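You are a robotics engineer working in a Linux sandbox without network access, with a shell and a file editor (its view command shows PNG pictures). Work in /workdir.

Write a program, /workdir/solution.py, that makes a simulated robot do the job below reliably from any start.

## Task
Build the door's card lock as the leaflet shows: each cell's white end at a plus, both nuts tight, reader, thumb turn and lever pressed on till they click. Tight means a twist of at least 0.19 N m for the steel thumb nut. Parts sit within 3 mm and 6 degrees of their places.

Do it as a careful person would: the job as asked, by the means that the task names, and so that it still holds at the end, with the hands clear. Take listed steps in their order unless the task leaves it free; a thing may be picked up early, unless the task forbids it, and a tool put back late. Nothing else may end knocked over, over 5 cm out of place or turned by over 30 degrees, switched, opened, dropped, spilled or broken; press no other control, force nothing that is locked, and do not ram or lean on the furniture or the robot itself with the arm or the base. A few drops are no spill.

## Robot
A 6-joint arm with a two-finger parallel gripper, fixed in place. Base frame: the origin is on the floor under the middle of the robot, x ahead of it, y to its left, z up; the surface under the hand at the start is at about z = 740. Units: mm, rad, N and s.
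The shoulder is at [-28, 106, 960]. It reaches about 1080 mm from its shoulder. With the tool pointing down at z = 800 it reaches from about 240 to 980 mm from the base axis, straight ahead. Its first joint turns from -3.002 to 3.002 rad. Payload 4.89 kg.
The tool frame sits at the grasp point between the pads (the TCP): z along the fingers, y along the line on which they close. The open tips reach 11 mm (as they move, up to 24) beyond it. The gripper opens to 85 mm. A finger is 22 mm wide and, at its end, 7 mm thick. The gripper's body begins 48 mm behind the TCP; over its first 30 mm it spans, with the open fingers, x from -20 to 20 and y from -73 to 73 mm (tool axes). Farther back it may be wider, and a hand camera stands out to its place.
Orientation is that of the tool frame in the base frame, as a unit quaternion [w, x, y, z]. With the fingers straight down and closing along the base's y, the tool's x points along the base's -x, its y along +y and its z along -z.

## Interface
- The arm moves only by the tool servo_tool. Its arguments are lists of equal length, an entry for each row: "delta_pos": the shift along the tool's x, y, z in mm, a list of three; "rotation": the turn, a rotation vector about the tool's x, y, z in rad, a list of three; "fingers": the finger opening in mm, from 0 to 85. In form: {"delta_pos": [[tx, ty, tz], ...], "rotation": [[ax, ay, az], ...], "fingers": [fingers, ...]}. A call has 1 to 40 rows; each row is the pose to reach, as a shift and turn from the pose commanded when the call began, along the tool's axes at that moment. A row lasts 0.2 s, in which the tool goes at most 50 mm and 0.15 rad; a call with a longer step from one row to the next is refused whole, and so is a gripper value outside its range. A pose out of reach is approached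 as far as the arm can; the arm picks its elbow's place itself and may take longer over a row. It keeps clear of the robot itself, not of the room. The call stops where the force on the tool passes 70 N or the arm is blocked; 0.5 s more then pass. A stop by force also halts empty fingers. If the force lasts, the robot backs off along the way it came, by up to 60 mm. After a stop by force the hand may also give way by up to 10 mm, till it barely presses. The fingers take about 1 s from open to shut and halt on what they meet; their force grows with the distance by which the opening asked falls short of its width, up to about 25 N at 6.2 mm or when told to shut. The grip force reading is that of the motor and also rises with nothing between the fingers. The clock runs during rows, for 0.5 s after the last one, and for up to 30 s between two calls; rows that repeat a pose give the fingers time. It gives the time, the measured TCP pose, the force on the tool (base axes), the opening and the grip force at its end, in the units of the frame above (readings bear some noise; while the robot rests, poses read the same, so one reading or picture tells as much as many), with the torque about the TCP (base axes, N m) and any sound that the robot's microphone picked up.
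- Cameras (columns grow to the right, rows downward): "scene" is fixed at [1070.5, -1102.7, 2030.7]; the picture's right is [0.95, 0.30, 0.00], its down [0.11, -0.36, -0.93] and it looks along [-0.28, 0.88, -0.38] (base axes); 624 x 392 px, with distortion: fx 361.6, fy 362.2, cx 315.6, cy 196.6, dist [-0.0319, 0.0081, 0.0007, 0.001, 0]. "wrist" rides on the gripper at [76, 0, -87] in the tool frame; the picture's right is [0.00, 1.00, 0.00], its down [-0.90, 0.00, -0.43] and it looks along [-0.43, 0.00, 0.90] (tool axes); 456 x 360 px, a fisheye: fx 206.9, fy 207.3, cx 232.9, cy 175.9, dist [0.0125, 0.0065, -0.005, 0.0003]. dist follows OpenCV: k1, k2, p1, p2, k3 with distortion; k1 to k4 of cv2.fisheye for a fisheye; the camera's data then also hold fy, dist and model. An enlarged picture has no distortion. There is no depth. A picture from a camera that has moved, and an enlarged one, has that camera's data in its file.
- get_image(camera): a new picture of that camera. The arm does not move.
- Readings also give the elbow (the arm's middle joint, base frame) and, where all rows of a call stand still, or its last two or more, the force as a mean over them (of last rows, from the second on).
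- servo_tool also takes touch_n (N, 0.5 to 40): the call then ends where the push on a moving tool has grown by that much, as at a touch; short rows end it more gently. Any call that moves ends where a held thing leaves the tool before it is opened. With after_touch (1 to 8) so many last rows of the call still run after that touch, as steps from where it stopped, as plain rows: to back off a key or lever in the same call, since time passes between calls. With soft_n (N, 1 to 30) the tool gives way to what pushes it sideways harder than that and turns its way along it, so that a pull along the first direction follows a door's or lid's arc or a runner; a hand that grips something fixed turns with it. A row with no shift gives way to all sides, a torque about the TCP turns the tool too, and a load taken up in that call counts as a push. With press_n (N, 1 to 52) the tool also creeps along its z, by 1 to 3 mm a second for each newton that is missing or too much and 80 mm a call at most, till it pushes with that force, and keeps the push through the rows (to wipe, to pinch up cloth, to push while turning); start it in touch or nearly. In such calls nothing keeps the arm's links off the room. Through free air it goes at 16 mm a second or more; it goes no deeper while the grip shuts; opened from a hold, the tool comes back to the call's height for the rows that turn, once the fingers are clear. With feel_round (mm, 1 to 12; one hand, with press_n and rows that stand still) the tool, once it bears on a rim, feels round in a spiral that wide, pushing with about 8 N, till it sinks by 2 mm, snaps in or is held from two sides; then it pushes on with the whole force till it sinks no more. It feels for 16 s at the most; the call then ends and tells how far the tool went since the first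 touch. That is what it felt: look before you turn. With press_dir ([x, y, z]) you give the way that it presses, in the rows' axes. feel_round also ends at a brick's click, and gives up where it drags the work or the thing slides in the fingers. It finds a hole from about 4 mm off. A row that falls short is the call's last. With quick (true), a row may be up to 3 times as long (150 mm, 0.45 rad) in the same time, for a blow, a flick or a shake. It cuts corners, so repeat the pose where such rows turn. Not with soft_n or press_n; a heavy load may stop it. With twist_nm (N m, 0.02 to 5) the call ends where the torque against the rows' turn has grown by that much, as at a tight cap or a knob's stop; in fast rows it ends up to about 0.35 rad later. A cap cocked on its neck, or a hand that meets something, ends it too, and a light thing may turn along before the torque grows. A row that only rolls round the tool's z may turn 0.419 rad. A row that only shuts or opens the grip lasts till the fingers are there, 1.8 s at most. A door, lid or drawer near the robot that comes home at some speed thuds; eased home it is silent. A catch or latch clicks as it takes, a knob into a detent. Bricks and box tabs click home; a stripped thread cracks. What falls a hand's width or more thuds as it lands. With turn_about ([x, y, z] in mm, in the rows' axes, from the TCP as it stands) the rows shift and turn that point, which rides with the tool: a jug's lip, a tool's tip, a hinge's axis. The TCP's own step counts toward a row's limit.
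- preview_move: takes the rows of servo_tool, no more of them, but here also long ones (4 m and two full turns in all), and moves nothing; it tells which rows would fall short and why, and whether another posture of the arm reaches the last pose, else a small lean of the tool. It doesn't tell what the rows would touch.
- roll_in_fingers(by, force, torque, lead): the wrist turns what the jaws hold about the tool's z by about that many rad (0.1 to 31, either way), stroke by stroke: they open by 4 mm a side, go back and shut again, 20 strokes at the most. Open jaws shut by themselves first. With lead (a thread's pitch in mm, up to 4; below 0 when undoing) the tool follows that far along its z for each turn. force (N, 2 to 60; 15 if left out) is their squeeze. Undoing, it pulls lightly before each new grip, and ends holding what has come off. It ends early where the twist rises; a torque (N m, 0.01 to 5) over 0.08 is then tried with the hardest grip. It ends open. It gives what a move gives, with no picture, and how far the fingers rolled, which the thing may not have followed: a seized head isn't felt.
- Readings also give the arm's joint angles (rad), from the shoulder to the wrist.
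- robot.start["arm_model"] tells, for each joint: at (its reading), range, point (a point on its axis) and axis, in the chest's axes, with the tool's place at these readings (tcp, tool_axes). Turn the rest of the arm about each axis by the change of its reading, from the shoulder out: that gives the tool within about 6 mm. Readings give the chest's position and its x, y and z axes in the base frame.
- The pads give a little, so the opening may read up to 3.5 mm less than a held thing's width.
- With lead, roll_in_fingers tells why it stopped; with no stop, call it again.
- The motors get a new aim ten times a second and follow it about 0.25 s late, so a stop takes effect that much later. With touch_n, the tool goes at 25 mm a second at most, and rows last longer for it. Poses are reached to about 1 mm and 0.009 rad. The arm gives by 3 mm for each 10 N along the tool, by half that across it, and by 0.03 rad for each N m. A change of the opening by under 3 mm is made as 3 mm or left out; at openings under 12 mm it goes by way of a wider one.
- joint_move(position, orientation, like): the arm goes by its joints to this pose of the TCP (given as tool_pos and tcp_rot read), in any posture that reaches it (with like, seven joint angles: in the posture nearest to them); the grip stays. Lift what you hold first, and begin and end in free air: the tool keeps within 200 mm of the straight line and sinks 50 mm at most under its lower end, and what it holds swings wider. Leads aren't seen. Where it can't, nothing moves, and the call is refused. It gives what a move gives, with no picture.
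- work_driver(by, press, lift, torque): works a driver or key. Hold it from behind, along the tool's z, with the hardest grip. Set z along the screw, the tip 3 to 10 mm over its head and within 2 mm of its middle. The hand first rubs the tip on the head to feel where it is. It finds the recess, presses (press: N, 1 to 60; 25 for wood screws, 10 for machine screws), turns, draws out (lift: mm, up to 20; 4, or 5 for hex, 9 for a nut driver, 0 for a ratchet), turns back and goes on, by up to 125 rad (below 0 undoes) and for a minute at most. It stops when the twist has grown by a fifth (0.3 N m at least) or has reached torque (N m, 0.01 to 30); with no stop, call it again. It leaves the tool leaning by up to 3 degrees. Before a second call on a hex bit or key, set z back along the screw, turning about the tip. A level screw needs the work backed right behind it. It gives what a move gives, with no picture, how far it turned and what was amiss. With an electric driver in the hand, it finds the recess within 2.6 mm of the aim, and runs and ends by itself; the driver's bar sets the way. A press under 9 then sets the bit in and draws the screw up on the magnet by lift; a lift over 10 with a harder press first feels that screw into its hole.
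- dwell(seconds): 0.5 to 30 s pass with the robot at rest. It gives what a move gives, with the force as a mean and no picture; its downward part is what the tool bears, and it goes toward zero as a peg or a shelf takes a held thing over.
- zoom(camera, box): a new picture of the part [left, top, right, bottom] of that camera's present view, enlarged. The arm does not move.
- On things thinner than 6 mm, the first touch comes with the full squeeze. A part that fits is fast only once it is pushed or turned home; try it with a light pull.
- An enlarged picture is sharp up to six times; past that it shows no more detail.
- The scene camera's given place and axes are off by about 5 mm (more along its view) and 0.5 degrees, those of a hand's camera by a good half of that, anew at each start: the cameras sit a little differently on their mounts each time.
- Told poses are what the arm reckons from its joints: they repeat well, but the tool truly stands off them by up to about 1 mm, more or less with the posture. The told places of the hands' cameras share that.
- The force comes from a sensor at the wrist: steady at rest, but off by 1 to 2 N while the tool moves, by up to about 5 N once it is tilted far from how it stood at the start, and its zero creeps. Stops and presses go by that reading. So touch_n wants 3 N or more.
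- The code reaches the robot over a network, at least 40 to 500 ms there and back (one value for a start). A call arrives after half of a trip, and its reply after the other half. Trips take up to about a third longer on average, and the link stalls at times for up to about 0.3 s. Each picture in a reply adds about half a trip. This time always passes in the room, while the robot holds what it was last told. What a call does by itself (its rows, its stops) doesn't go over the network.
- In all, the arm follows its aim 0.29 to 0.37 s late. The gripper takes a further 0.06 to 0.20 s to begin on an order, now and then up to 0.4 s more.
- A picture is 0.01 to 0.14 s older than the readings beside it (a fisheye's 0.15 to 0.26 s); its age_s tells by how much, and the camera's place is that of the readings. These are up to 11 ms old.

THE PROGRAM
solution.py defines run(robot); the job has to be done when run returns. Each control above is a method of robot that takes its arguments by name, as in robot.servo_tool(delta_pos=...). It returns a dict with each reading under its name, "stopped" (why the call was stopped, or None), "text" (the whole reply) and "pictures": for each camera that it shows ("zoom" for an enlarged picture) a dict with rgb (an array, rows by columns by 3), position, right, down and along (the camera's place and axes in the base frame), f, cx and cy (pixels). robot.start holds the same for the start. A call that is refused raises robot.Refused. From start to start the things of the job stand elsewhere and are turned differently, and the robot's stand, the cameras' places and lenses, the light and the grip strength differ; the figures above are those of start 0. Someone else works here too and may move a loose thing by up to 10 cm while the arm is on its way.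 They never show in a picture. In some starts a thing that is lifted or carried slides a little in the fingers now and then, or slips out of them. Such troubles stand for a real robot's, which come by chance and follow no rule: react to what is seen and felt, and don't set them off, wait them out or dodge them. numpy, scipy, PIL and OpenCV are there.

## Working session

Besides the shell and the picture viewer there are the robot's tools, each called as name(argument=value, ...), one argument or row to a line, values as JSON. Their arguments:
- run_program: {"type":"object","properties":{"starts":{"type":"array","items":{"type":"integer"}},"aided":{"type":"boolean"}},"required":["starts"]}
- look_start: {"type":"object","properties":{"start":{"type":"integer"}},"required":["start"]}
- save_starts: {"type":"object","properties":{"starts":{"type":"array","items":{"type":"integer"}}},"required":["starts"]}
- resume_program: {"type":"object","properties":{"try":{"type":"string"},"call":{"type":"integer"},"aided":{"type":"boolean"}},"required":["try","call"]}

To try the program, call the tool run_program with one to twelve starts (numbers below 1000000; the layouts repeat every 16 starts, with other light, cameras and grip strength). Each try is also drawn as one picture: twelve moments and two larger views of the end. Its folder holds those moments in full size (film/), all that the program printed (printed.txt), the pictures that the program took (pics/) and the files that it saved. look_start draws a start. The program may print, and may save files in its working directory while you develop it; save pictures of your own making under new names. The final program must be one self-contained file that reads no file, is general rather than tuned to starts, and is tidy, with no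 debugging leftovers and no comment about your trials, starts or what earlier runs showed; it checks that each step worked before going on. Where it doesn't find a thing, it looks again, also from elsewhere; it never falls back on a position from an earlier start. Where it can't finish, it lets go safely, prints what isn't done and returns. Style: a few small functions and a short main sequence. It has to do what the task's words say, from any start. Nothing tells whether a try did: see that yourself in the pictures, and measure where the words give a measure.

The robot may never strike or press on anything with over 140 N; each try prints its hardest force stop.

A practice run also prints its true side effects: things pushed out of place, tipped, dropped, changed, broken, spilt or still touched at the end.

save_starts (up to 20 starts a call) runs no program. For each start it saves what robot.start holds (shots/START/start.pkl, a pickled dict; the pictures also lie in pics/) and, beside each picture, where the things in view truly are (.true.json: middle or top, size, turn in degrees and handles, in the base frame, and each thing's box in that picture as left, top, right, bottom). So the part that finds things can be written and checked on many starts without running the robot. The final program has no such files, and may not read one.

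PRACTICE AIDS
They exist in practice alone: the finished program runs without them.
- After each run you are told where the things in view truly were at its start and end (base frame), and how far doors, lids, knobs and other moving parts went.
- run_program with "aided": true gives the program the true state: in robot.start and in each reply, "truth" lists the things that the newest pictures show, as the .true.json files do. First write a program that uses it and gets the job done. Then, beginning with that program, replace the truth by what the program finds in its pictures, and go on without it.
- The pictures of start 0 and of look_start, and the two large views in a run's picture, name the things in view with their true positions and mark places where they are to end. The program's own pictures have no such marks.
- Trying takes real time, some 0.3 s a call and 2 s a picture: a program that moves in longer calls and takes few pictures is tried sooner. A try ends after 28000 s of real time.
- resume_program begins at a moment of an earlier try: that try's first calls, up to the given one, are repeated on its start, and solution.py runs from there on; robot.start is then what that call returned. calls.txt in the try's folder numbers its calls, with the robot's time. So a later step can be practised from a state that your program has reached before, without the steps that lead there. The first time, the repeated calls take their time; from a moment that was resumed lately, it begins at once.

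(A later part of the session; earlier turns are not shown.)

```bash
cd /workdir; cat dev/p2.py dev/p3.py
```

```text
# ---------------------------------------------------------------- searching

def colour_maps(rgb, wood):
    """How grey, green and yellow each pixel is, beside the colour of the table's wood."""
    r, g, b = np.moveaxis(np.log(rgb + 12), 2, 0)
    warm, leafy = r - b - wood[0], g - r - wood[1]
    green = np.clip((leafy - 0.3) / 0.15, 0, 1) * np.clip((g - b - 0.08) / 0.08, 0, 1)
    return {"green": green, "grey": np.clip((-warm - 0.1) / 0.12, 0, 1) * (1 - green),
            "yellow": np.clip((g - b - wood[0] - wood[1] - 0.15) / 0.2, 0, 1)}


def wood_colour(views):
    logs = np.log(np.vstack([view.rgb[::4, ::4].reshape(-1, 3) for view in views]) + 12)
    tints = np.c_[logs[:, 0] - logs[:, 2], logs[:, 1] - logs[:, 0]]
    return np.median(tints[(tints[:, 0] > 0.2) & (logs[:, 1] > 4)], axis=0)


def plan_view(views, frame, size, grid, colours, wood):
    """Edge directions and colours on the plane of a frame, as the pictures show them together."""
    nx, ny = (np.array(size) / grid / 2).astype(int)
    points = np.stack([*np.meshgrid(np.arange(-nx, nx + 1), np.arange(-ny, ny + 1)), np.zeros((2 * ny + 1, 2 * nx + 1))], 2)
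    points = apply(frame, grid * points.reshape(-1, 3))
    total, weights = 0, 1e-3
    for view in views:
        local = apply(inv(view.camera), points)
        shown = view.shows(local).reshape(2 * ny + 1, -1)
        if not shown.any():
            continue
        coarser = grid * view.lens["f"] / np.median(local[shown.ravel(), 2])
        spots = np.clip(view.pixels(local), -9, 9999).reshape(*shown.shape, 2).astype(np.float32)
        rgb = cv2.remap(cv2.GaussianBlur(view.rgb, (0, 0), max(0.5, 0.4 * coarser)), spots, None,
                        cv2.INTER_LINEAR, borderMode=cv2.BORDER_REPLICATE)
        dy, dx = np.gradient(np.log(rgb + 20), axis=(0, 1))
        new_edges, new_areas = (cv2.remap(mask, spots, None, cv2.INTER_LINEAR) for mask in (view.new_edges, view.new_areas))
        gain = new_edges / ((dx * dx + dy * dy).sum(2) + 0.004)
        maps = colour_maps(rgb, wood)
        maps["grey"] *= new_areas
        layers = [gain * (dx * dx - dy * dy).sum(2), 2 * gain * (dx * dy).sum(2)] + [maps[c] for c in colours]
        weight = cv2.distanceTransform(shown.astype(np.uint8), cv2.DIST_L1, 3).clip(0, 40 / grid)[..., None]
        total, weights = total + weight * np.dstack(layers), weights + weight
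    return np.float32(total / weights + np.zeros((2 * ny + 1, 2 * nx + 1, 2 + len(colours))))


def template(kind, edges, yaw, grid, half):
    """What plan_view shows of a thing that is turned by yaw."""
    layers = np.zeros((2 * half + 1, 2 * half + 1, 2 + len(kind.patches)), np.float32)
    turn = spin(yaw)[:2, :2].T
    x, y = np.round(edges[:, :2] @ turn / grid + half).astype(int).T
    angle = 2 * (np.arctan2(edges[:, 4], edges[:, 3]) + yaw)
    np.add.at(layers[..., :2], (y, x), -0.5 * np.c_[np.cos(angle), np.sin(angle)] / len(edges))
    for k, (_, corners) in enumerate(kind.patches):
        inside = cv2.fillPoly(np.zeros(layers.shape[:2], np.uint8), [np.int32((corners @ turn / grid + half) * 16)], 1, shift=4)
        around = cv2.dilate(inside, np.ones((7, 7), np.uint8)) - inside
        layers[..., 2 + k] = 0.5 * (inside / inside.sum() - around / around.sum()) / len(kind.patches)
    return layers


def candidates(kind, views, frame, size, wood, count):
    """The likeliest poses of a thing that stands on the frame's plane, within size round its origin."""
    edges = kind.shape.seen_from(1e5 * UP)
    edges = edges[(np.abs(edges[:, 2] - kind.level) < 7.5) & (np.abs(edges[:, 5]) < 0.5)]
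    radius = norm(edges[:, :2], axis=1).max()
    grid = np.clip(np.clip(np.ptp(edges[:, :2], axis=0).min() / 4, radius / 45, radius / 9), 1, 6)
    half = int(radius / grid) + 5
    plan = plan_view(views, frame @ pose(z=kind.level), np.add(size, 2 * half * grid), grid,
                     [colour for colour, _ in kind.patches], wood)
    span = 2 * PI / kind.symmetry
    yaws = np.linspace(0, span, int(span * radius / grid / 1.5) + 1, endpoint=False)
    best, best_yaw = -1, 0
    for yaw in yaws:
        score = cv2.matchTemplate(plan, template(kind, edges, yaw, grid, half), cv2.TM_CCORR)
        best, best_yaw = np.maximum(best, score), np.where(score > best, yaw, best_yaw)
    found = []
    for _ in range(count):
        row, column = np.unravel_index(best.argmax(), best.shape)
        x, y = (np.array([column, row]) - np.array(best.shape[::-1]) // 2) * grid
        found.append((float(best[row, column]), frame @ pose(x, y) @ spin(best_yaw[row, column])))
        cv2.circle(best, (int(column), int(row)), int(max(min(12, radius), radius / 3) / grid), -1, -1)
    return found


# ---------------------------------------------------------------- the arm

def tip_reach(opening):
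    """How far the fingertips stand beyond the TCP."""
    return np.interp(opening, [0, 14, 24, 32, 42, 56, 66, 75, 85], [24.3, 24.6, 24.3, 23.6, 22.4, 19.9, 17.7, 14.9, 11.1])


def hand_boxes(opening):
    """The fingers and the gripper's body as boxes (x size, y size, y middle, z from, z to) in the tool frame."""
    tip = tip_reach(opening)
    layers = [(22, 7.5, 0, 5), (22, 15, 5, 36), (30, 34, 36, 60)]
    knuckles = np.interp(opening, [0, 23, 50, 85], [126, 132, 136, 146])
    return [(wide, thick, side * (opening + thick) / 2, tip - top, tip - low)
            for wide, thick, low, top in layers for side in (1, -1)] + [(42, knuckles, 0, -78, -48)]


@lru_cache
def hand_points(opening, fine):
    """Points all over the fingers, the gripper, its camera and the wrist, in the tool frame."""
    boxes = [(0, *box, fine * (1 + k // 2)) for k, box in enumerate(hand_boxes(opening))]
    boxes += [(82, 40, 34, 0, -118, -75, 14), (0, 130, 18, 0, -125, -95, 14), (-40, 36, 46, 0, -122, -74, 14),
              (0, 84, 50, 0, -250, -83, 25), (0, 50, 84, 0, -250, -78, 25)]
    return np.vstack([list(product(*(np.linspace(low, high, int((high - low) / step) + 2) for low, high in
                                     ((x - a / 2, x + a / 2), (y - b / 2, y + b / 2), (z0, z1)))))
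                      for x, a, b, y, z0, z1, step in boxes])


@lru_cache
def hand_shape(opening):
    return joined(body(a + 1, b + 1, 0, z0, z1 + 0.5, at=(0, y), step=99).bulk() for a, b, y, z0, z1 in hand_boxes(opening))


class Arm:
    """Moves the tool to poses in the base frame and takes pictures."""
    AXIS, SHOULDER, SIDEWAYS, WRIST, TOOL, STRETCH, ROLL = np.array([60.0, 0, 0]), 960, 134, 100, 242, 806, 2.9

    def __init__(self, robot):
        self.robot, self.state, self.opening = robot, robot.start, 85.0
        self.lens = robot.start["pictures"]["wrist"]
        self.mount = inv(self.tool) @ told_camera(self.lens)
        self.mount_error, self.aim, self.clicks = np.eye(4), self.tool, 0

    @property
    def tool(self):
        return pose(*self.state["tool_pos"], Rotation.from_quat(np.roll(self.state["tcp_rot"], -1)).as_rotvec())

    def posture(self, tool):
        """The first joint's angle, the wrist's roll, and the middles of the wrist's first joint and the forearm's end."""
        wrist = tool[:3, 3] - self.TOOL * tool[:3, 2] - self.AXIS
        swing = np.arctan2(wrist[1], wrist[0]) - np.arcsin(self.SIDEWAYS / max(norm(wrist[:2]), self.SIDEWAYS))
        sideways = np.array([-np.sin(swing), np.cos(swing), 0])
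        outward = unit(np.cross(tool[:3, 2], sideways))
        roll = np.arctan2(outward @ tool[:3, 1], -outward @ tool[:3, 0])
        return swing, roll, self.AXIS + wrist - self.WRIST * outward - np.outer([0, self.SIDEWAYS], sideways)

    def reaches(self, tool):
        _, roll, joints = self.posture(tool)
        return abs(roll) < self.ROLL and 200 < norm(joints[1] - self.AXIS - self.SHOULDER * UP) < self.STRETCH

    def call(self, control, **arguments):
        """Runs a control that moves the robot; tells why it stopped, if it did."""
        try:
            self.state = getattr(self.robot, control)(**arguments)
        except self.robot.Refused as refusal:
            raise Trouble(f"a move was refused: {refusal}")
        self.aim = self.tool
        self.clicks += any(line.startswith("heard") and "snap" in line for line in self.state["text"].splitlines())
        return self.state["stopped"]

    def servo(self, poses, **options):
        """Runs rows through these poses. `aim` follows the commanded pose, which the tool reaches only roughly."""
        steps = [inv(self.aim) @ T for T in poses]
        stopped = self.call("servo_tool", delta_pos=[T[:3, 3].tolist() for T in steps],
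                            rotation=[turn_of(T).tolist() for T in steps], fingers=[self.opening] * len(steps), **options)
        shift, turn = poses[-1][:3, 3] - self.tool[:3, 3], turn_of(poses[-1] @ inv(self.tool))
        log("      resid", shift, 1000 * turn, bool(self.state["stopped"]), options)
        if "press_n" not in options:
            shift, turn = (np.where(np.abs(d) < 2 * most, d.clip(-most, most), 0) for d, most in ((shift, 0.7), (turn, 0.006)))
            self.aim = pose(*self.tool[:3, 3] + shift, turn_of(pose(turn=turn) @ self.tool))
        return stopped

    def line(self, start, goal, speed):
        """Poses from start to goal, easing in and out; the wrist rolls the way that keeps it off its stops."""
        (yaw0, lean0), (yaw1, lean1) = yaw_and_lean(start), yaw_and_lean(goal)
        (swing0, roll0, _), (swing1, roll1, _) = self.posture(start), self.posture(goal)
        rough = wrap(swing1 - swing0) - (roll1 - roll0)
        turn = rough + wrap(yaw1 - yaw0 - rough)
        shift = goal[:3, 3] - start[:3, 3]
        count = int(1.3 * max(norm(shift), 340 * (abs(turn) + norm(lean1 - lean0))) / speed) + 1
        times = np.arange(1, count + 1) / count
        return [tool_pose(start[:3, 3] + t * shift, yaw0 + t * turn, lean0 + t * (lean1 - lean0))
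                for t in times - 0.25 * np.sin(2 * PI * times) / (2 * PI)]

    def move(self, *goals, speed=48):
        rows, start = [], self.aim
        for goal in goals:
            rows, start = rows + self.line(start, goal, speed), goal
        while rows:
            count = 20 if len(rows) > 38 or norm(turn_of(inv(self.tool) @ rows[min(20, len(rows) - 1)])) > 1.2 else 38
            part, rows = rows[:count], rows[count:]
            if self.servo(part + part[-1:] * (1 if rows else 2)):
                raise Trouble(self.state["stopped"])
            if norm(part[-1][:3, 3] - self.tool[:3, 3]) > 8:
                raise Trouble("the arm cannot get there")

    def look(self, point=None, size=0):
        """A picture of `size` mm round a point, or of all that the hand camera sees."""
        mount = self.mount @ self.mount_error
        if point is None:
            picture = self.robot.get_image(camera="wrist")["pictures"]["wrist"]
        else:
            local = apply(inv(self.tool @ mount), [point])
            half = np.clip(self.lens["f"] * np.arctan(size / 2 / norm(local)), 20, 110)
            middle = np.clip(lens_pixels(self.lens, local)[0], half, np.subtract(self.lens["rgb"].shape[1::-1], half))
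            picture = self.robot.zoom(camera="wrist", box=[*(middle - half).tolist(), *(middle + half).tolist()])["pictures"]["zoom"]
        tool = pose(*self.state["tool_pos"], turn_of(told_camera(picture) @ inv(self.mount)))
        return View(picture, tool, tool @ mount, hand_shape(round(self.state["grip_width"])).moved(tool))

    def viewpoints(self, point, distance, yaw=None):
        """Poses from which the camera looks down on a point, the handiest first."""
        outward = unit((point - self.AXIS) * [1, 1, 0])
        wish = yaw_and_lean(self.tool)[0] if yaw is None else yaw
        ways = sorted(product(np.arange(0, 1.01, 0.1), np.arange(-PI, PI, PI / 8)), key=lambda c: 8 * c[0] + abs(c[1]))
        tools = (tool_pose(point, wish + turn, lean * np.cross(outward, UP)) @ pose(*-self.mount[:3, 3] - distance * UP)
                 for lean, turn in ways)
        return filter(self.reaches, tools)

    def viewpoint(self, point, distance, yaw=None):
        for tool in self.viewpoints(point, distance, yaw):
            return tool
        raise Trouble("there is no place to look from")

    def grip(self, opening):
        self.opening = float(opening)
        self.servo([self.aim] * 3)
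        return self.state["grip_width"]

    def feel(self, shift, force, step=3.0):
        """Shifts the tool until it touches something; tells whether it did."""
        count = min(int(norm(shift) / step) + 1, 39)
        rows = [pose(*shift * (k + 1) / count) @ self.aim for k in range(count)]
        return bool(self.servo(rows + rows[-1:], touch_n=force))
```

```bash
cd /workdir; cat dev/p4.py
```

```text
# ---------------------------------------------------------------- the bench

@dataclass(eq=False)
class Thing:
    kind: Kind
    pose: np.ndarray = None
    fitted: bool = False
    astray: bool = False  # it may lie anywhere and any way up

    @property
    def middle(self):
        return apply(self.pose, self.kind.middle)


def nearest_views(views, point):
    return sorted(views, key=lambda view: norm(view.pixels(apply(inv(view.camera), [point])) / view.rgb.shape[1::-1] - 0.5))


def white_end_ahead(T, views):
    """A cell's pose, turned round if need be so that its x points to the white end."""
    along, greener = np.array([(x, 0, 7) for x in (-21, -18, -15, 15, 18, 21)]), 0
    for view in views:
        local = apply(inv(view.camera) @ T, along)
        if view.shows(local).all() and not view.cover.hides(apply(T, along), view.camera[:3, 3]).any():
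            red, green, _ = np.log(view.rgb[tuple(np.int32(view.pixels(local).round()).T[::-1])] + 12).T
            greener += (green - red) @ np.sign(along[:, 0])
    return T @ tipped(CELL.middle, (0, 0, PI)) if greener > 0.5 else T


class Bench:
    """Knows where the door and the parts are."""
    STOCK = {COVER: 1, READER: 1, HOLDER: 1, REST: 1, LEVER: 1, CASSETTE: 1, BOARD: 1, MOTOR: 1, BUSH: 1, NUT: 2, TURN: 1, CELL: 4}
    SIZE = (1040, 660)

    def __init__(self, arm):
        self.arm, self.things, self.door, self.wood = arm, [], None, None
        self.held, self.in_hand, self.places = None, None, []

    @property
    def table(self):
        return self.door.pose[2, 3] - DOOR.stand

    def solids(self, point, within, *but):
        return joined(t.kind.shape.bulk().moved(t.pose) for t in self.things
                      if t not in but and norm(t.middle - point) < t.kind.radius + within)

    def known(self, but):
        return [t for t in self.things if t is not but and not t.astray]

    def level(self, point, height):
        """A frame with the door's axes, at a height over the table."""
        return pose(*point[:2], self.table + height) @ spin(heading(self.door.pose))

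    def guesses(self, thing, views, frame, size, count):
        """Fits of an upright thing, the best first, where nothing else is known to lie."""
        found, kind = [], thing.kind
        for score, guess in candidates(kind, views, frame, size, self.wood, count):
            near = nearest_views(views, apply(guess, kind.middle))
            for way in (0, PI) if kind is COVER else (0,):
                best = self.refit(thing, guess @ spin(way), near[:1 + (kind.radius > 60)])
                if not self.taken(thing, best.pose):
                    found.append((score + best.sure, best))
        return [best for _, best in sorted(found, key=lambda f: -f[0])]

    def taken(self, thing, T):
        """Whether something else fills that place."""
        column = apply(T, thing.kind.middle) + np.outer(np.arange(0, 30, 5), UP)
        return any(t.kind.shape.distance(apply(inv(t.pose), column)) < 0
                   for t in self.known(thing) if t.kind is not (RACK if thing.kind.stand else REST))

    def refit(self, thing, guess, views):
        """Fits a thing near a guess: flat where it stands upright with room round it, else at any height and tilt."""
        kind = thing.kind
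        guess = white_end_ahead(guess, views) if kind is CELL else guess
        around = self.solids(apply(guess, kind.middle), kind.radius + 60, thing)
        foot = apply(guess, kind.points) * [1, 1, 0] + (self.table + 2) * UP
        upright = guess[2, 2] > 0.998 and abs(guess[2, 3] - self.table - kind.stand) < 2
        if upright and (kind.stand or around.distance(foot) > -0.5):
            guess = pose(*guess[:2, 3], self.table + kind.stand) @ spin(heading(guess))
            slack = (5, 5, 0.3, 0.006, 0.006, 0.15)
        else:
            slack = (5, 5, 3, 0.002 if kind is CELL else 0.1, 0.1, 0.15)
        return fit(kind.shape + around.moved(inv(guess)), guess, views, slack, np.clip(kind.radius / 6, 3, 12))

    def find_door(self):
        arm = self.arm
        bearing = np.arctan2(*(arm.tool[:3, 3] - arm.AXIS)[1::-1])
        views = []
        for swing in 0.7 * np.array([0, -1, 0, 1, 2, 1, 0, -1, -2, -3]):
            ahead = pose(*arm.AXIS) @ spin(bearing + swing) @ pose(620, 0, TABLE + DOOR.stand)
            arm.move(arm.viewpoint(ahead[:3, 3], 400, bearing + swing))
            views.append(arm.look())
            self.wood = wood_colour(views)
            for score, guess in candidates(DOOR, views[-1:], ahead, (700, 1000), self.wood, 2):
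                if score < 0.45 and len(views) < 4:
                    break
                arm.move(arm.viewpoint(guess[:3, 3], 400))
                close = [arm.look(guess[:3, 3], 440)]
                guess = candidates(DOOR, close, guess, (120, 120), self.wood, 1)[0][1]
                best = max(fit(DOOR.shape, guess @ spin(way), close, (8, 8, 6, 0.005, 0.005, 0.05), 12) for way in (0, PI))
                log("door", swing, score, best.support, best.pose[:3, 3])
                if best.support > 0.6:
                    self.door = Thing(DOOR, pose(*best.pose[:3, 3]) @ spin(heading(best.pose)), True)
                    self.things.append(self.door)
                    return close
        raise Trouble("the door was not found")

    def calibrate(self, views):
        """Feels the height of the door's plate, then finds how the camera truly sits from views of the door."""
        arm, door = self.arm, self.door.pose
        facing = heading(door) + PI / 2
        spot = apply(door, [(LEVER_AT + TURN_AT) / 2, 0, tip_reach(0)])
        arm.opening = 0
        arm.move(tool_pose(spot + 100 * UP, facing), tool_pose(spot + 20 * UP, facing))
        if not arm.feel(-45 * UP, 4):
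            raise Trouble("the door's plate was not felt")
        door[2, 3] = arm.tool[2, 3] - tip_reach(0)
        arm.opening = 60
        arm.move(raised(arm.aim, 70))
        for u, distance, turn in ((110, 190, 0), (40, 190, 1.6), (0, 360, 1.6), (0, 360, -1.6), (-40, 190, -1.6), (-100, 190, 0)):
            arm.move(arm.viewpoint(apply(door, [u, 0, 0]), distance, facing + turn))
            views.append(arm.look(apply(door, [u, 0, 0]), 0.8 * distance))
        best = fit(DOOR.shape, door, views, (6, 6, 0.05, 0.001, 0.001, 0.02), 14, (3, 3, 6, 0.005, 0.005, 0.005))
        log("calib", best.support, best.pose[:3, 3], turn_of(best.pose), best.mount[:3, 3], 1000 * turn_of(best.mount))
        if best.support < 0.7:
            raise Trouble("the pictures of the door do not agree")
        self.door.pose, arm.mount_error = best.pose, best.mount

    def overview(self):
        facing = heading(self.door.pose) + PI / 2
        views = []
        for u, v in ((-390, -190), (-390, 100), (-150, 100), (90, 100), (330, 100), (330, -190), (90, -190), (-150, -190)):
            point = apply(self.door.pose, [u, v, -DOOR.stand])
            self.travel(self.arm.viewpoint(point, 430, facing))
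            views.append(self.arm.look(point, 350))
        return views

    def survey(self):
        """Finds the leaflet and all the parts."""
        middle, views = self.door.pose[:3, 3], self.overview()
        behind = self.level(apply(self.door.pose, [0, 160, 0]), 0)
        self.things += [Thing(LEAFLET, f.pose) for f in self.guesses(Thing(LEAFLET), views, behind, (400, 180), 3)[:1]]
        self.things.append(Thing(NEIGHBOURS, self.level(middle, 0)))
        for kind, number in self.STOCK.items():
            found = self.guesses(Thing(kind), views, self.level(middle, kind.stand), self.SIZE, 2 * number + 5)
            for _ in range(number):
                thing = Thing(kind, self.door.pose, astray=True)
                found = [f for f in found if not self.taken(thing, f.pose)]
                if found:
                    log("survey", kind.name, found[0].sure, apply(inv(self.door.pose), found[0].pose[:3, 3]))
                    thing = Thing(kind, found[0].pose, astray=found.pop(0).sure < 0.4)
                self.things.append(thing)
            if kind is LEVER:
                self.locate(thing)
                rack = thing.pose @ pose(-ON_RACK[LEVER], 0, -LEVER.stand)
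                self.things += [Thing(RACK, rack)] + [Thing(k, rack @ pose(ON_RACK[k], 0, k.stand)) for k in (LONG, SHORT)]
        self.places = [t.middle for t in self.known(None) if t.kind in self.STOCK]

    def loose(self, kind):
        return [t for t in self.things if t.kind is kind and not t.fitted]

    def free_places(self, thing):
        """Poses for a thing on the table, between the places where things lay: within easy reach, with room all round."""
        spots = [(a + b) / 2 for a, b in product(self.places, repeat=2) if a[0] <= b[0]]
        spots = [spot for spot in spots if 380 < norm((spot - self.arm.AXIS)[:2]) < 780]
        foot = np.vstack([thing.kind.points, thing.kind.points / 2]) * [1, 1, 0] + 2 * UP
        ranked = []
        for spot in spots:
            around = self.solids(spot, thing.kind.radius + 50, thing)
            for way in range(4):
                T = self.level(spot, 0) @ spin(way * PI / 2)
                gap = around.distance(apply(T, foot))
                if gap > 12:
                    ranked.append((norm(spot - thing.middle) - 12 * min(gap, 50), T))
        ranked.sort(key=lambda r: r[0])
        return [T @ spin(turn) for _, T in ranked[:24] for turn in ((0, PI / 4) if thing.kind.radius < 50 else (0,))]

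    def ground(self, points, margin):
        """The height of whatever lies under each point, grown by a margin."""
        feet, heights = points * [1, 1, 0] + self.table * UP, np.full(len(points), float(margin))
        for t in self.things:
            near = np.flatnonzero(norm((points - t.middle)[:, :2], axis=1) < t.kind.radius + 2 * margin)
            if t is not self.held:
                heights[near] = np.maximum(heights[near], t.kind.shape.escape(apply(inv(t.pose), feet[near]), t.pose[2, :3], margin))
        return self.table + heights

    def in_the_open(self, point):
        return self.ground(point[None], 0)[0] < self.table + 130 and 300 < norm((point - self.arm.AXIS)[:2]) < 1120

    def route(self, *goals):
        """Poses that lead over the goals and clear everything; what the hand holds is kept low."""
        arm, path = self.arm, [self.arm.aim]
        points, pace, floor = hand_points(round(max(arm.opening, arm.state["grip_width"])), 7), 3, 45
        if self.held:
            points, pace, floor = np.vstack([points, apply(self.in_hand, self.held.kind.points)]), 2, 18
        for goal in goals:
            path += arm.line(path[-1], goal, 12)
        swept = np.vstack([apply(T, points) for T in path])
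        lifts = (np.maximum(self.ground(swept, 12), self.table + floor) - swept[:, 2]).reshape(len(path), -1).max(1)
        heights = [T[2, 3] + (lift if self.held else max(lift, 0)) for T, lift in zip(path, lifts)]
        stops = [0, *range(0, len(path), pace), len(path) - 1, len(path) - 1]
        return [raised(path[k], max(heights[max(0, k - pace):k + pace + 1]) - path[k][2, 3]) for k in stops]

    def travel(self, goal):
        """Goes up, over and down; a part is taken round the front of the door where that keeps it lower."""
        routes = [self.route(goal)]
        if self.held:
            across = apply(inv(self.door.pose) @ goal @ self.in_hand, self.held.kind.middle)[1]
            front = pose(*-(across + 70 + self.held.kind.radius) * self.door.pose[:3, 1]) @ goal
            routes += [self.route(front, goal)] if abs(across) < 60 and self.arm.reaches(front) else []
            routes.sort(key=lambda route: sum(((T @ self.in_hand)[2, 3] - self.table) ** 2 for T in route))
        self.arm.move(*routes[0], goal, speed=32 if self.held else 48)

    def look_down(self, point, distance, size, yaw=None, aside=0):
        """Takes a picture of a point from above, or from as near to that as there is room."""
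        points, homeward = hand_points(self.arm.opening, 12), unit(self.arm.AXIS - point * [1, 1, 0])
        for retreat in (0, 50, 100, 160):
            for tool in self.arm.viewpoints(point + aside + retreat * homeward, distance, yaw):
                if self.solids(tool[:3, 3], 230).distance(apply(tool, points)) > 15:
                    self.travel(tool)
                    return self.arm.look(point, size)
        raise Trouble("there is no room to look from")

    def inspect(self, thing):
        """Looks closely at the place where a thing stood upright; gives the picture if it is still there."""
        kind, middle = thing.kind, thing.middle
        views = [self.look_down(middle, max(260 + self.table - middle[2], 2 * kind.radius), 2 * kind.radius + 60)]
        best = self.refit(thing, thing.pose, views)
        log("inspect", kind.name, best.sure, best.support, (inv(thing.pose) @ best.pose)[:3, 3])
        if best.sure < 0.7:
            frame = self.level(middle, thing.pose[2, 3] - self.table)
            best = max([best] + self.guesses(thing, views, frame, (50, 50), 3)[:1])
            log("   again", best.sure, best.support, (inv(thing.pose) @ best.pose)[:3, 3])
        if best.sure > 0.55:
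            thing.pose = best.pose
            return views

    def rate(self, thing, guess, views, depth):
        """Fits a thing freely. It is less sure as it sinks towards `depth` into the table or other things."""
        kind, centred = thing.kind, guess @ pose(*thing.kind.middle)
        around = self.solids(centred[:3, 3], kind.radius + 60, thing)
        shape = kind.shape.moved(pose(*-kind.middle)) + around.moved(inv(centred))
        best = fit(shape, centred, views, (5, 5, 5, 0.2, 0.2, 0.2), np.clip(kind.radius / 4, 5, 12))
        best.pose = plainest(kind, best.pose @ pose(*-kind.middle))
        points = apply(best.pose, kind.points)
        sunk = max(self.table - points[:, 2].min(), -around.distance(points))
        best.sure *= np.clip((depth - sunk) / 5, 0, 1)
        return best

    def hunches(self, thing, views, point, size, heights, count):
        """For each way that a thing may lie, its likeliest poses as (score, pose); known things are left aside."""
        for view in views:
            view.ignore(t for t in self.known(thing) if t.kind is not NEIGHBOURS)
        for lie, in_lie in lies_of(thing.kind):
            found = [c for height in heights for c in candidates(lie, views, self.level(point, height), size, self.wood, count)]
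            yield from ((score, T @ in_lie) for score, T in sorted(found, key=lambda c: -c[0])[:count + 1])

    def leads(self, thing, views, point, size):
        """The places that are most worth a close look for a thing."""
        found, places = [], []
        for score, guess in self.hunches(thing, views, point, size, (0, DOOR.stand), 3 + len(views) // 2):
            best = self.rate(thing, guess, nearest_views(views, apply(guess, thing.kind.middle))[:1], 25)
            found.append((score + best.sure, apply(best.pose, thing.kind.middle)))
        for merit, place in sorted(found, key=lambda f: -f[0]):
            if merit > 0.8 and self.in_the_open(place) and all(norm((place - other)[:2]) > 30 for other in places):
                places.append(place)
        log("leads", [apply(inv(self.door.pose), p).round() for p in places[:5]])
        return places[:5]

    def examine(self, thing, point, leeway=30):
        """Looks from three sides for a thing that lies near a point, any way up; gives the pictures if it is there."""
        kind, turn = thing.kind, CHANCE.uniform(0, PI)
        views = [self.look_down(point, max(270, 2 * kind.radius), 2 * kind.radius + 80, aside=apply(spin(turn + way), [65, 0, 0]))
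                 for way in (0, 2.1, 4.2)]

        def merit(found):
            return (found.sure - 0.33) * len(kind.shape.seen_from((inv(found.pose) @ views[0].camera)[:3, 3]))

        guesses = [T for _, T in self.hunches(thing, views, point, (80, 80), range(0, 80, 10), 2)] + [thing.pose]
        best = max((self.rate(thing, guess, views, 9) for guess in guesses), key=merit)
        for over in (OVER, (0, PI, 0), (0, 0, PI)):
            best = max(best, self.rate(thing, best.pose @ tipped(kind.middle, over), views, 9), key=merit)
        for _ in range(12):
            if 0.25 < best.sure < 0.75:
                shake = pose(z=CHANCE.normal(2, 4)) @ tipped(apply(best.pose, kind.middle), CHANCE.normal(0, (0.25, 0.25, 0.03)))
                best = max(best, self.rate(thing, shake @ best.pose, views, 9), key=merit)
        log("examine", kind.name, best.sure, apply(best.pose, kind.middle), "door", apply(inv(self.door.pose) @ best.pose, kind.middle), "tilt", np.degrees(np.arccos(best.pose[2, 2].clip(-1, 1))))
        if best.sure > 0.45:
            thing.pose, thing.astray = self.refit(thing, best.pose, views).pose, False
            return views if norm((thing.middle - point)[:2]) < leeway else self.examine(thing, thing.middle, 2 * leeway)

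    def locate(self, thing):
        """Finds a loose thing: where it was, round that place, or anywhere on the bench. Gives pictures of it."""
        def places():
            if thing.astray:
                yield place
            yield from self.leads(thing, [self.look_down(place, 420, 350)], place, (330, 330))[:3]
            yield from self.leads(thing, self.overview(), self.door.pose[:3, 3], self.SIZE)

        place = thing.middle
        views = not thing.astray and self.inspect(thing)
        views = views or next(filter(None, (self.examine(thing, lead) for lead in places())), None)
        if not views:
            for other in self.things:
                other.astray |= other.kind in self.STOCK and not other.fitted
            raise Lost(f"the {thing.kind.name} was not found")
        return views
```

```bash
cd /workdir; cat dev/p5.py
```

```text
# ---------------------------------------------------------------- picking

STEEPEST = 1.1  # the most that the hand leans


@dataclass
class Grasp:
    cost: float
    tool: np.ndarray  # the tool's pose in the thing's frame
    width: float
    rest: np.ndarray  # the thing's pose, as it is let go, in the frame of its seat


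def closings(kind, direction):
    """The hand pointing down and closing along a direction of a thing, in all the ways round that are alike."""
    ways = np.lcm(kind.symmetry, 2)
    return [spin(2 * PI * way / ways) @ pose(turn=direction) @ DOWN for way in range(ways)]


@lru_cache
def fitting_grasps(kind):
    """The ways to hold a kind of thing from above."""
    grasps = []
    for rank, (direction, width, tips, side) in enumerate(kind.grips):
        for hand, lean, higher in product(closings(kind, direction), (0, 0.12, -0.12, 0.24, -0.24), (0, 1.5)):
            corner = side - 7 * lean / 0.24
            tool = (pose(z=tips + higher + (11 - abs(corner)) * abs(np.sin(lean))) @ hand
                    @ pose(turn=(0, lean, 0)) @ pose(-corner, 0, -tip_reach(width)))
            cost = 0.3 * rank + 10 * abs(lean) + 4 * (higher + max(0, tips - kind.grips[0][2]))
            grasps.append(Grasp(cost, tool, width, np.eye(4)))
    return grasps


def resting(kind, tool, width):
    """The most upright pose in which a hand can put a thing on the table; from there it tips into its seat."""
    axis = unit(np.cross(UP, tool[:3, 2]) + 1e-6 * tool[:3, 1])
    for tilt in np.arange(max(0, lean_of(tool) - STEEPEST + 0.01), PI, 0.1):
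        T = pose(turn=tilt * axis)
        pivot = kind.points[apply(T, kind.points)[:, 2].argmin()]
        T = pose(*pivot * [1, 1, 0] - apply(T, pivot)) @ T
        if apply(T @ tool, hand_points(width + 5, 12))[:, 2].min() > 0:
            break
    return T


def pinching_grasps(thing, to_table, skew=0):
    """The ways to take a thing from any side that it shows; those that let it be put down upright are cheapest.

    With a skew the hand stands turned by that much, and the thing swings into line as the fingers shut.
    """
    kind, grasps = thing.kind, []
    for direction, width, point in kind.pinches:
        width = round(width / np.cos(skew) + 30 * abs(np.tan(skew)), 1)
        for hand, lean in product(closings(kind, direction), np.arange(-PI, PI, PI / 24)) if width < 80 else ():
            hand = pose(*point, skew * thing.pose[2, :3]) @ hand @ pose(turn=(0, lean, 0))
            for bite, corner in product((3, 7), (0, 8.5, -8.5)) if handy(thing.pose @ hand) else ():
                tool = hand @ pose(corner, 0, bite - tip_reach(width))
                rest = resting(kind, tool, width) if to_table else np.eye(4)
                cost = 12 * norm(turn_of(rest)) + 3 * lean_of(thing.pose @ tool) + 2 * lean_of(rest @ tool)
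                grasps.append(Grasp(cost + abs(corner) / 6 - bite / 3, tool, width, rest))
    return grasps


def handy(tool):
    return lean_of(tool) < STEEPEST and abs(tool[2, 1]) < 0.6


def way_out(tool):
    """The steepest way along the pads."""
    return unit(UP - tool[2, 1] * tool[:3, 1])


def room(bench, thing, T, grasp):
    """How far the slightly opened hand stays from everything else when the thing is at T; -1 where it cannot be."""
    arm, tool, hand = bench.arm, T @ grasp.tool, hand_points(grasp.width + 5, 3)
    if not (handy(tool) and arm.reaches(tool) and arm.reaches(raised(tool, 100))):
        return -1
    points, joints = apply(tool, hand), arm.posture(tool)[2]
    if points[:, 2].min() < bench.table + 0.5 or (bench.ground(joints, 60) > joints[:, 2]).any():
        return -1
    if thing.kind.shape.escape(apply(grasp.tool, hand), way_out(tool) @ T[:3, :3]).any():
        return -1
    return bench.solids(tool[:3, 3], 220, thing).distance(points)


def unseen(bench, thing, tool):
    """The share of a thing that others hide from the camera as the hand comes down on it."""
    eye = (raised(tool, 25) @ bench.arm.mount)[:3, 3]
    return bench.solids(thing.middle, 80, thing).hides(apply(thing.pose, thing.kind.points), eye).mean()


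def choose_grasp(bench, thing, grasps, seats):
    """The best grasp that has room both where the thing lies and at one of the seats, and that seat."""
    least, best = np.inf, None
    for grasp in sorted(grasps, key=lambda g: g.cost):
        if grasp.cost + 1 > least:
            break
        tool, here = thing.pose @ grasp.tool, room(bench, thing, thing.pose, grasp)
        if here < 0.5:
            continue
        picking = grasp.cost + max(0, 6 - here) + 4 * unseen(bench, thing, tool)
        for seat in seats if picking < least else ():
            rolls = [abs(bench.arm.posture(T)[1]) for T in (tool, seat @ grasp.rest @ grasp.tool)]
            cost = picking + 0.1 * sum(rolls) + max(0, max(rolls) - 2.5)
            if cost < least:
                there = room(bench, thing, raised(seat @ grasp.rest, 4.5), grasp)
                if there > 0.3 and cost + max(0, 2 - there) < least:
                    least, best = cost + max(0, 2 - there), (grasp, seat)
    return best


def grip(bench, thing, grasp, views):
    """Comes down on a thing, looks at it once more on the way, and grips it."""
    arm, kind, goal = bench.arm, thing.kind, thing.pose @ grasp.tool
    arm.opening = min(85, round(grasp.width + np.clip(2 + 2 * room(bench, thing, thing.pose, grasp), 5, 9)))
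    depth = apply(thing.pose, kind.points)[:, 2].max() - apply(goal, hand_points(arm.opening, 12))[:, 2].min()
    way = way_out(goal) / way_out(goal)[2]
    log("grasp", inv(grasp.tool)[:3, 3], "width", grasp.width, "lean", lean_of(goal), "then", lean_of(grasp.rest @ grasp.tool), "rest", norm(turn_of(grasp.rest)), "cost", grasp.cost, "open", arm.opening)
    bench.travel(pose(*(depth + 15) * way) @ goal)
    view = arm.look(thing.middle, 2 * kind.radius + 25)
    T = bench.refit(thing, thing.pose, views + [view]).pose
    seen = fit(kind.shape + bench.solids(thing.middle, 80, thing).moved(inv(T)), T, [view], (0.3,) * 3 + (0.003,) * 3, 0)
    log("pregrasp", kind.name, seen.support, (inv(thing.pose) @ T)[:3, 3], "z", T[2, 3] - bench.table, "tilt", np.degrees(np.arccos(T[2, 2].clip(-1, 1))))
    if seen.support < 0.4 * (1 - unseen(bench, thing, goal)):
        raise Trouble(f"the {kind.name} is not where it was")
    thing.pose, goal = T, T @ grasp.tool
    arm.move(pose(*(depth + 7) * way) @ goal)
    if arm.feel(goal[:3, 3] - arm.aim[:3, 3], 5) and arm.tool[2, 3] > goal[2, 3] + 1.5:
        raise Trouble(f"the fingers met something beside the {kind.name}")
    width = arm.grip(0)
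    log("   grip", width, grasp.width, arm.state["force"], (inv(goal) @ arm.tool)[:3, 3])
    if not max(2, grasp.width - 18) < width < grasp.width + 2:
        raise Trouble(f"the {kind.name} is not in the fingers")
    bench.held, bench.in_hand = thing, inv(arm.tool) @ T
    bench.in_hand[1, 3] = inv(grasp.tool)[1, 3]


def check_hold(bench):
    """Measures how the held thing sits in the fingers; gives the picture."""
    arm, kind = bench.arm, bench.held.kind
    middle = apply(arm.tool @ bench.in_hand, kind.middle)
    view = arm.look(middle, 2 * kind.radius + 30)
    shape = kind.shape.moved(bench.in_hand) + bench.solids(middle, 80, bench.held).moved(inv(view.tool))
    best = fit(shape, view.tool, [view], (0.3, 0.5, 0.2, 0.01, 0.005, 0.03), 2)
    log("   hold", best.support, (inv(view.tool) @ best.pose)[:3, 3], np.degrees(turn_of(inv(view.tool) @ best.pose)), arm.state["grip_width"])
    if best.support < 0.6 or norm(best.pose[:3, 3] - view.tool[:3, 3]) > 1:
        slid = fit(shape, view.tool, [view], (3, 0.5, 3, 0.03, 0.1, 0.05), 5)
        log("   slid?", slid.support, (inv(view.tool) @ slid.pose)[:3, 3], np.degrees(turn_of(inv(view.tool) @ slid.pose)))
        if slid.support > best.support + 0.2:
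            best = slid
    if best.support < 0.3:
        raise Trouble(f"the {kind.name} is not seen in the fingers")
    bench.in_hand = inv(view.tool) @ best.pose @ bench.in_hand
    return view


# ---------------------------------------------------------------- placing

@dataclass
class Step:
    kind: Kind
    at: np.ndarray        # the seat in the host's frame
    entry: float          # how far over its seat the part first meets its place
    rest: float           # how far over its seat it may be let go
    finish: callable = None
    host: Kind = DOOR
    nudges: tuple = ()    # shifts along the part that are tried in turn, instead of feeling round


def drift(bench, view, hidden_by, host=DOOR):
    """The small shift that takes the host, or the door with all that is on it, to where a picture shows it."""
    door = bench.door.pose
    lock = joined([(t.kind.shape if host in (DOOR, t.kind) else t.kind.shape.bulk()).moved(t.pose)
                   for t in bench.things if t.fitted] + [hidden_by.bulk()]).moved(inv(door))
    best = fit(lock, door, [view], (1, 1, 0.4, 0.001, 0.001, 0.003), 2)
    log("   drift", best.support, (inv(door) @ best.pose)[:3, 3], np.degrees(turn_of(inv(door) @ best.pose)[2]))
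    return best.pose @ inv(door) if best.support > 0.4 else np.eye(4)


def height_over(kind, T, seat):
    """How far the highest side of a thing stands over its seat."""
    return (apply(T, kind.points) - apply(seat, kind.points))[:, 2].max()


def sits(thing, seat, height):
    """Whether a thing is at its seat and no more than a height over it."""
    miss = inv(seat) @ thing.pose
    turned = thing.kind.symmetry < 12 and abs(heading(miss)) > 0.09
    return norm(miss[:2, 3]) < 2.5 and not turned and height_over(thing.kind, thing.pose, seat) < height


def insert(bench, step, seat):
    """Lowers the held thing into its seat, aiming by the camera and feeling for the hole where it is stopped."""
    arm, kind = bench.arm, step.kind

    def aim():
        view = check_hold(bench)
        return drift(bench, view, kind.shape.moved(view.tool @ bench.in_hand), step.host) @ seat

    def miss():
        T = inv(goal) @ arm.tool @ bench.in_hand
        log("   miss", T[:3, 3], np.degrees(turn_of(T)), arm.state["force"], arm.state["clock"])
        return T[:3, 3]

    arm.move(raised(arm.aim, 20), speed=15)
    check_hold(bench)
    bench.travel(raised(seat, step.entry + 10) @ inv(bench.in_hand))
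    goal = aim()
    for nudge in step.nudges or (0, 0, 0, 0):
        arm.move(raised(goal @ pose(nudge), step.entry + 3) @ inv(bench.in_hand), speed=10)
        for _ in range(3):
            arm.feel(-(miss()[2] + 1) * UP, 4, 1.5)
            stopped_at = miss()[2]
            if stopped_at > step.rest and not step.nudges:
                log("   feel round")
                arm.servo([arm.aim] * 3, press_n=9, feel_round=2.5, press_dir=(-arm.tool[2, :3]).tolist())
            if not step.rest < miss()[2] < stopped_at - 1.5:
                break
        goal = aim()
        log("   height", height_over(kind, arm.tool @ bench.in_hand, goal))
        if height_over(kind, arm.tool @ bench.in_hand, goal) < step.rest + 0.8:
            return
        arm.move(raised(arm.aim, step.entry + 3 - miss()[2]), speed=10)
    raise Trouble(f"the {kind.name} does not go into its place")


def release(bench):
    arm, thing = bench.arm, bench.held
    thing.pose, bench.held = arm.tool @ bench.in_hand, None
    arm.grip(arm.state["grip_width"] + 6)
    arm.move(raised(arm.aim, 45), speed=25)


def verify(bench, thing, seat):
    """Looks whether a thing that was let go sits in its seat; in doubt, from other sides too."""
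    arm, kind = bench.arm, thing.kind
    middle, size, yaw = apply(seat, kind.middle), 2 * kind.radius + 60, yaw_and_lean(arm.tool)[0]
    around = bench.solids(middle, 100, thing).moved(inv(seat))
    views = []
    for turn in (0, 1.6, -1.6):
        view = bench.look_down(middle, max(190, size), size, yaw + turn) if turn else arm.look(middle, size)
        view.camera = inv(drift(bench, view, kind.shape.moved(seat))) @ view.camera
        views.append(view)
        slack = (1, 1, 2, 0.002 if kind is CELL else 0.05, 0.05, 0.05)
        best = max(fit(kind.shape + around, seat @ spin(way), views, slack, 3) for way in ((0, 0.17, -0.17) if kind is NUT else (0,)))
        thing.pose = white_end_ahead(best.pose, views) if kind is CELL else best.pose
        miss = inv(seat) @ thing.pose
        log("   verify", best.support, miss[:3, 3], np.degrees(turn_of(miss)), height_over(kind, thing.pose, seat))
        if best.support > 0.45 and sits(thing, seat, 1.2 + 0.5 * len(views) + kind.radius / 100):
            thing.pose, thing.fitted = seat @ pose(*miss[:2, 3]) @ spin(heading(miss)), True
            return
    raise Trouble(f"the {kind.name} does not sit in its place")
```

```bash
cd /workdir; cat dev/p6.py dev/p9.py dev/e6.py dev/rp.py dev/t24.py dev/ed.py
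```

```text
def set_down(bench, grasp, seat):
    """Puts the held thing on the table."""
    arm, thing = bench.arm, bench.held
    arm.move(raised(arm.aim, 20), speed=15)
    bench.travel(raised(seat @ grasp.rest, 10) @ grasp.tool)
    arm.feel(-15 * UP, 4, 1.5)
    release(bench)
    thing.pose, thing.astray = seat, True


def tighten(bench):
    """Screws the held nut down until the twist at the wrist is well over what counts as tight."""
    arm, nut = bench.arm, bench.held
    start, stopped = arm.tool[2, 3], None
    nut.pose, bench.held, arm.opening = arm.tool @ bench.in_hand, None, 40.0
    for _ in range(6):
        stopped = arm.call("roll_in_fingers", by=31, force=15, torque=NUT_TWIST, lead=1)
        log("   rolled", start - arm.tool[2, 3], arm.state["text"].split("fingers rolled")[-1].replace("\n", " "))
        if stopped or start - arm.tool[2, 3] > 8:
            break
    arm.move(raised(arm.aim, 45), speed=25)
    if "torque asked" not in (stopped or ""):
        raise Trouble("the nut does not come tight")


def press_home(bench):
    """Presses the held part on until it clicks; without a click, a light pull has to show that it is fast."""
    arm = bench.arm
    for force in (14, 19, 24):
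        if not arm.clicks:
            arm.feel(-(force / 3 + 4) * UP, force, 0.7)
            log("   pressed", force, arm.clicks, arm.tool[2, 3], arm.state["force"])
    if not arm.clicks and not arm.feel(6 * UP, 4, 0.5):
        raise Trouble(f"the {bench.held.kind.name} does not click")
    release(bench)


# ---------------------------------------------------------------- the job

NUT_TWIST = 0.3
STEPS = [
    Step(LONG, pose(LEVER_AT, 0, -30), 30, 5),
    Step(SHORT, pose(TURN_AT, 0, -30), 30, 5),
    Step(MOTOR, pose(MOTOR_AT, 0, -6.8), 7, 3),
    Step(CASSETTE, pose(LEVER_AT), 45, 5),
    Step(HOLDER, pose(HOLDER_AT, 0, -6.8), 7, 4.5),
    Step(BOARD, pose(BOARD_AT, 0, 3.2), 8, 3),
    *[Step(CELL, pose(u, 0, 3.1) @ spin(side * PI / 2), 7, 4.5, host=HOLDER, nudges=(0.3, 1, -0.3, 0.6, 1.5, 0, -0.9, 2, -1.5))
      for u, side in zip(SLOTS, PLUS_SIDE)],
    Step(COVER, pose(z=-10), 29, 4),
    *[Step(NUT, pose(u, 0, 19), 13, 9, tighten) for u in STUDS],
    Step(BUSH, pose(LEVER_AT, 0, 19), 26, 5),
    Step(READER, pose(HOLDER_AT, 0, 16), 3, 2.1, press_home),
    Step(TURN, pose(TURN_AT, 0, 19), 13, 4, press_home),
    Step(LEVER, pose(LEVER_AT, 0, 27), 18, 4, press_home),
]


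def seats_of(bench, step):
    host = next(t for t in bench.things if t.kind is step.host)
    return [host.pose @ step.at @ spin(2 * PI * k / step.kind.symmetry) for k in range(step.kind.symmetry)]


def grasp_to_fit(bench, thing, seats):
    """A grasp and a seat for a part as it lies, if there are any. Tall parts can be fitted with a leaning hand."""
    choice = choose_grasp(bench, thing, fitting_grasps(thing.kind), seats)
    return choice or thing.kind.stand and choose_grasp(bench, thing, pinching_grasps(thing, False), seats)


def grasp_to_shift(bench, thing):
    places = bench.free_places(thing)
    choices = (choose_grasp(bench, thing, pinching_grasps(thing, True, skew), places) for skew in (0, 0.18, -0.18, 0.33, -0.33))
    return next(filter(None, choices), None)


def handiest(bench, step):
    """The loose part of a step's kind that is easiest to take."""
    def cost(thing):
        choice = grasp_to_fit(bench, thing, seats_of(bench, step))
        return choice[0].cost if choice else 1e3
    things = bench.loose(step.kind)
    return min(things, key=cost) if len(things) > 1 else things[0]


def shift(bench, thing, views):
    """Moves a part that lies awkwardly to a free place, and turns it upright as far as the hand can."""
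    choice = grasp_to_shift(bench, thing)
    if not choice:
        raise Trouble(f"there is no way to take the {thing.kind.name}")
    log("SHIFT", thing.kind.name, apply(inv(bench.door.pose), choice[1][:3, 3]))
    grip(bench, thing, choice[0], views)
    set_down(bench, *choice)


def advance(bench, step, thing):
    """Does what a part needs next, as it is found: shifts it, or fits it and looks that it sits."""
    views, seats = bench.locate(thing), seats_of(bench, step)
    under = [seat for seat in seats if sits(thing, seat, step.rest if step.finish else 2)]
    if under and not step.finish:
        return verify(bench, thing, under[0])
    choice = grasp_to_fit(bench, thing, under or seats)
    if not choice:
        return shift(bench, thing, views)
    grasp, seat = choice
    grip(bench, thing, grasp, views)
    bench.arm.clicks = 0
    if not under:
        insert(bench, step, seat)
    (step.finish or release)(bench)
    verify(bench, thing, seat)


def clear_hand(bench):
    """After trouble: puts down what the hand still holds, opens it and lifts it clear."""
    arm, thing = bench.arm, bench.held
    if thing and arm.grip(0) > 2:
        tool, width = inv(bench.in_hand), round(arm.state["grip_width"])
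        grasp = Grasp(0, tool, width, resting(thing.kind, tool, width))
        try:
            for seat in bench.free_places(thing):
                if room(bench, thing, raised(seat @ grasp.rest, 4.5), grasp) > 2:
                    return set_down(bench, grasp, seat)
        except Trouble as trouble:
            print(trouble)
        if arm.grip(0) > 2:
            arm.feel(-110 * UP, 4)
    if thing:
        thing.pose, bench.held = bench.level(apply(arm.tool @ bench.in_hand, thing.kind.middle), 0), None
    arm.grip(min(85, max(arm.opening, arm.state["grip_width"] + 6)))
    arm.move(raised(arm.aim, 45), speed=25)


def do(bench, step):
    """Fits one part, looking and trying again after trouble."""
    thing, searches = handiest(bench, step), 0
    for _ in range(12):
        try:
            advance(bench, step, thing)
        except Trouble as trouble:
            print(f"{step.kind.name}: {trouble}")
            log("TROUBLE", trouble, "call", bench.arm.robot.calls)
            log.after_trouble(bench, thing, trouble)
            thing.astray, searches = True, searches + isinstance(trouble, Lost)
            clear_hand(bench)
        if thing.fitted:
            return
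        if searches == 3:
            break
    raise Trouble(f"the {step.kind.name} could not be fitted")


def log(*a):
    np.set_printoptions(precision=2, suppress=True, linewidth=200)
    open("log.txt", "a").write(" ".join(f"{x:.2f}" if isinstance(x, (float, np.floating)) else str(x) for x in a) + "\n")


class Spy:
    def __init__(self, robot, calls=0):
        self.robot, self.start, self.calls, self.Refused, self.truth = robot, robot.start, calls, robot.Refused, {}

    def __getattr__(self, name):
        def call(**k):
            self.calls += 1
            if _time.process_time() > 1800 or self.calls > 900:
                log("GAVE UP: dev time limit")
                raise DevAbort()
            r = getattr(self.robot, name)(**k)
            if r.get("truth"):
                self.truth = r["truth"]
            t = r["text"]
            extra = [l for l in t.split("\n") if not l.startswith(("clock", "tool_pos", "tcp_rot", "force", "ft_torque", "grip_", "joint", "elbow", "chest", "mean force"))]
            open("texts.txt", "a").write(f"{self.calls} {name} {[(a, b) for a, b in k.items() if a not in ('delta_pos', 'rotation', 'fingers', 'box')]} {r.get('tool_pos')} {r.get('force')} {r.get('ft_torque')} {r.get('grip_width')} {' | '.join(l for l in extra if not l.startswith('joints allow'))[:500] if name not in ('zoom', 'get_image') else ''}\n")
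            return r
        return call


def checkpoint(bench, name, **more):
    import pickle
    arm = bench.arm
    spy = arm.robot
    K = {id(v): k for k, v in globals().items() if isinstance(v, Kind)}
    pickle.dump(dict(calls=spy.calls, state={k: v for k, v in arm.state.items() if k != "pictures"}, lens=arm.lens, mount=arm.mount, mount_error=arm.mount_error, opening=arm.opening, wood=bench.wood,
                     things=[(K[id(t.kind)], t.pose, t.fitted, t.astray) for t in bench.things], held=bench.things.index(bench.held) if bench.held else None,
                     in_hand=bench.in_hand, more=more, aim=arm.aim, places=bench.places), open(f"cp_{name}.pkl", "wb"))
    log("CHECKPOINT", name, "call", spy.calls)


def restore(robot, path):
    import pickle
    d = pickle.load(open(path, "rb"))
    arm = Arm.__new__(Arm)
    arm.robot, arm.state, arm.lens, arm.mount, arm.mount_error, arm.opening = Spy(robot, d["calls"]), d["state"], d["lens"], d["mount"], d["mount_error"], d["opening"]
    if "tool_pos" in robot.start:
        arm.state = robot.start
    arm.aim, arm.clicks = d.get("aim", arm.tool), 0
    bench = Bench(arm)
    bench.places = d.get("places", [])
    bench.wood, bench.things = d["wood"], [Thing(globals()[k], T, f, a is True) for k, T, f, a in d["things"]]
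    bench.door, bench.in_hand = bench.things[0], d["in_hand"]
    if not any(t.kind is NEIGHBOURS for t in bench.things):
        bench.things.append(Thing(NEIGHBOURS, bench.level(bench.door.pose[:3, 3], 0)))
    bench.held = None if d["held"] is None else bench.things[d["held"]]
    return bench, d["more"]


def after_trouble(bench, thing, trouble):
    checkpoint(bench, f"trouble{bench.arm.robot.calls}")
    log("   truth", [(apply(inv(bench.door.pose), t["centre"]).round().tolist(), round(t["yaw"] - np.degrees(heading(bench.door.pose))), t["tilt"]) for t in bench.arm.robot.truth or [] if thing.kind.name.split()[-1] in t["name"] and "holder" not in t["name"].replace(thing.kind.name, "") and "rest" not in t["name"]])


log.after_trouble = after_trouble
import time as _time
T0 = _time.time()


class DevAbort(Exception):
    pass


def log_truth(bench, step):
    seat = seats_of(bench, step)[0]
    mid = apply(seat, step.kind.middle)
    near = [t for t in bench.arm.robot.truth or [] if step.kind.name.split()[-1] in t["name"] and "holder" not in t["name"].replace(step.kind.name, "") and "rest" not in t["name"]]
    if near:
        t = min(near, key=lambda t: norm(np.subtract(t["centre"], mid)))
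        log("TRUTH", step.kind.name, (np.subtract(t["centre"], mid) @ bench.door.pose[:3, :3]).round(1), "yaw", round(np.degrees(wrap(np.radians(t["yaw"]) - heading(seat)))), "tilt", t["tilt"])


def finish(bench, first=0):
    import time
    try:
        for n, step in list(enumerate(STEPS))[first:]:
            log("cpu", time.process_time(), time.time() % 10000)
            checkpoint(bench, f"{n}")
            do(bench, step)
            log_truth(bench, step)
        bench.arm.move(raised(bench.arm.aim, 100))
        log("ALL DONE", bench.arm.state["clock"], bench.arm.robot.calls)
    except Trouble as t:
        log("GAVE UP", t)
    checkpoint(bench, "end")


def run(robot):
    bench = Bench(Arm(Spy(robot)))
    bench.calibrate(bench.find_door())
    bench.survey()
    finish(bench)
"""offline helpers: rebuild views of a run"""
import sys,re,glob,time; sys.path.insert(0,'/workdir/dev')
from lock import *
import lock
from io2 import *
np.set_printoptions(precision=2,suppress=True,linewidth=200)
class R: start={}; Refused=Exception
def quiet(): lock.log=lambda *a:None
def loud(): lock.log=lambda *a:print(*[f"{x:.2f}" if isinstance(x,(float,np.floating)) else x for x in a])
def cp(run,name): return restore(R,f'/workdir/runs/{run}/cp_{name}.pkl')[0]
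def calls(run):
    out={};pos=None
    for l in open(f'/workdir/runs/{run}/texts.txt'):
        n,name=l.split()[:2]
        m=re.search(r'\] \[([-\d., ]+)\] \[[-\d., ]+\] \[[-\d., ]+\] ([\d.]+)',l)
        if m: pos=([float(x) for x in m[1].split(',')],float(m[2]))
        out[int(n)]=(name,pos)
    return out
def view(run,n,b,C={}):
    if run not in C: C[run]=calls(run)
    name,(pos,w)=C[run][n]
    f=sorted(glob.glob(f'/workdir/runs/{run}/pics/*_zoom.png'),key=lambda s:int(s.split('/')[-1].split('_')[0]))[zooms(run).index(n)]
    p=load(f); arm=b.arm
    tool=pose(*pos,turn_of(told_camera(p)@inv(arm.mount)))
    return View(p,tool,tool@arm.mount@arm.mount_error,hand_shape(round(w)).moved(tool))
def zooms(run,a=0,z=10**6): return [n for n,(name,_) in calls(run).items() if name=='zoom' and a<=n<=z]
def dframe(b,p): return apply(inv(b.door.pose),p)
from rp import *
ims=[]
for run,n in [(a.split(':')[0],int(a.split(':')[1])) for a in sys.argv[1:]]:
    b=cp(run,0); n=min(zooms(run),key=lambda z:abs(z-n)); v=view(run,n,b)
    im=np.uint8(255*(v.rgb[::-1,::-1]/255)**0.75).copy(); cv2.putText(im,f'{run[4:]}:{n}',(3,14),0,0.5,(255,255,0),1); ims.append(im)
save('m.png',tile(ims,3))
def sub(path, old, new, count=1):
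    path='/workdir/dev/'+path
    s=open(path).read()
    assert old in s, (path, old[:60])
    open(path,'w').write(s.replace(old,new,count))
def between(path, a, b, new):
    path='/workdir/dev/'+path
    s=open(path).read()
    i=s.index(a); j=s.index(b,i) if b else len(s)
    open(path,'w').write(s[:i]+new+s[j:])
```

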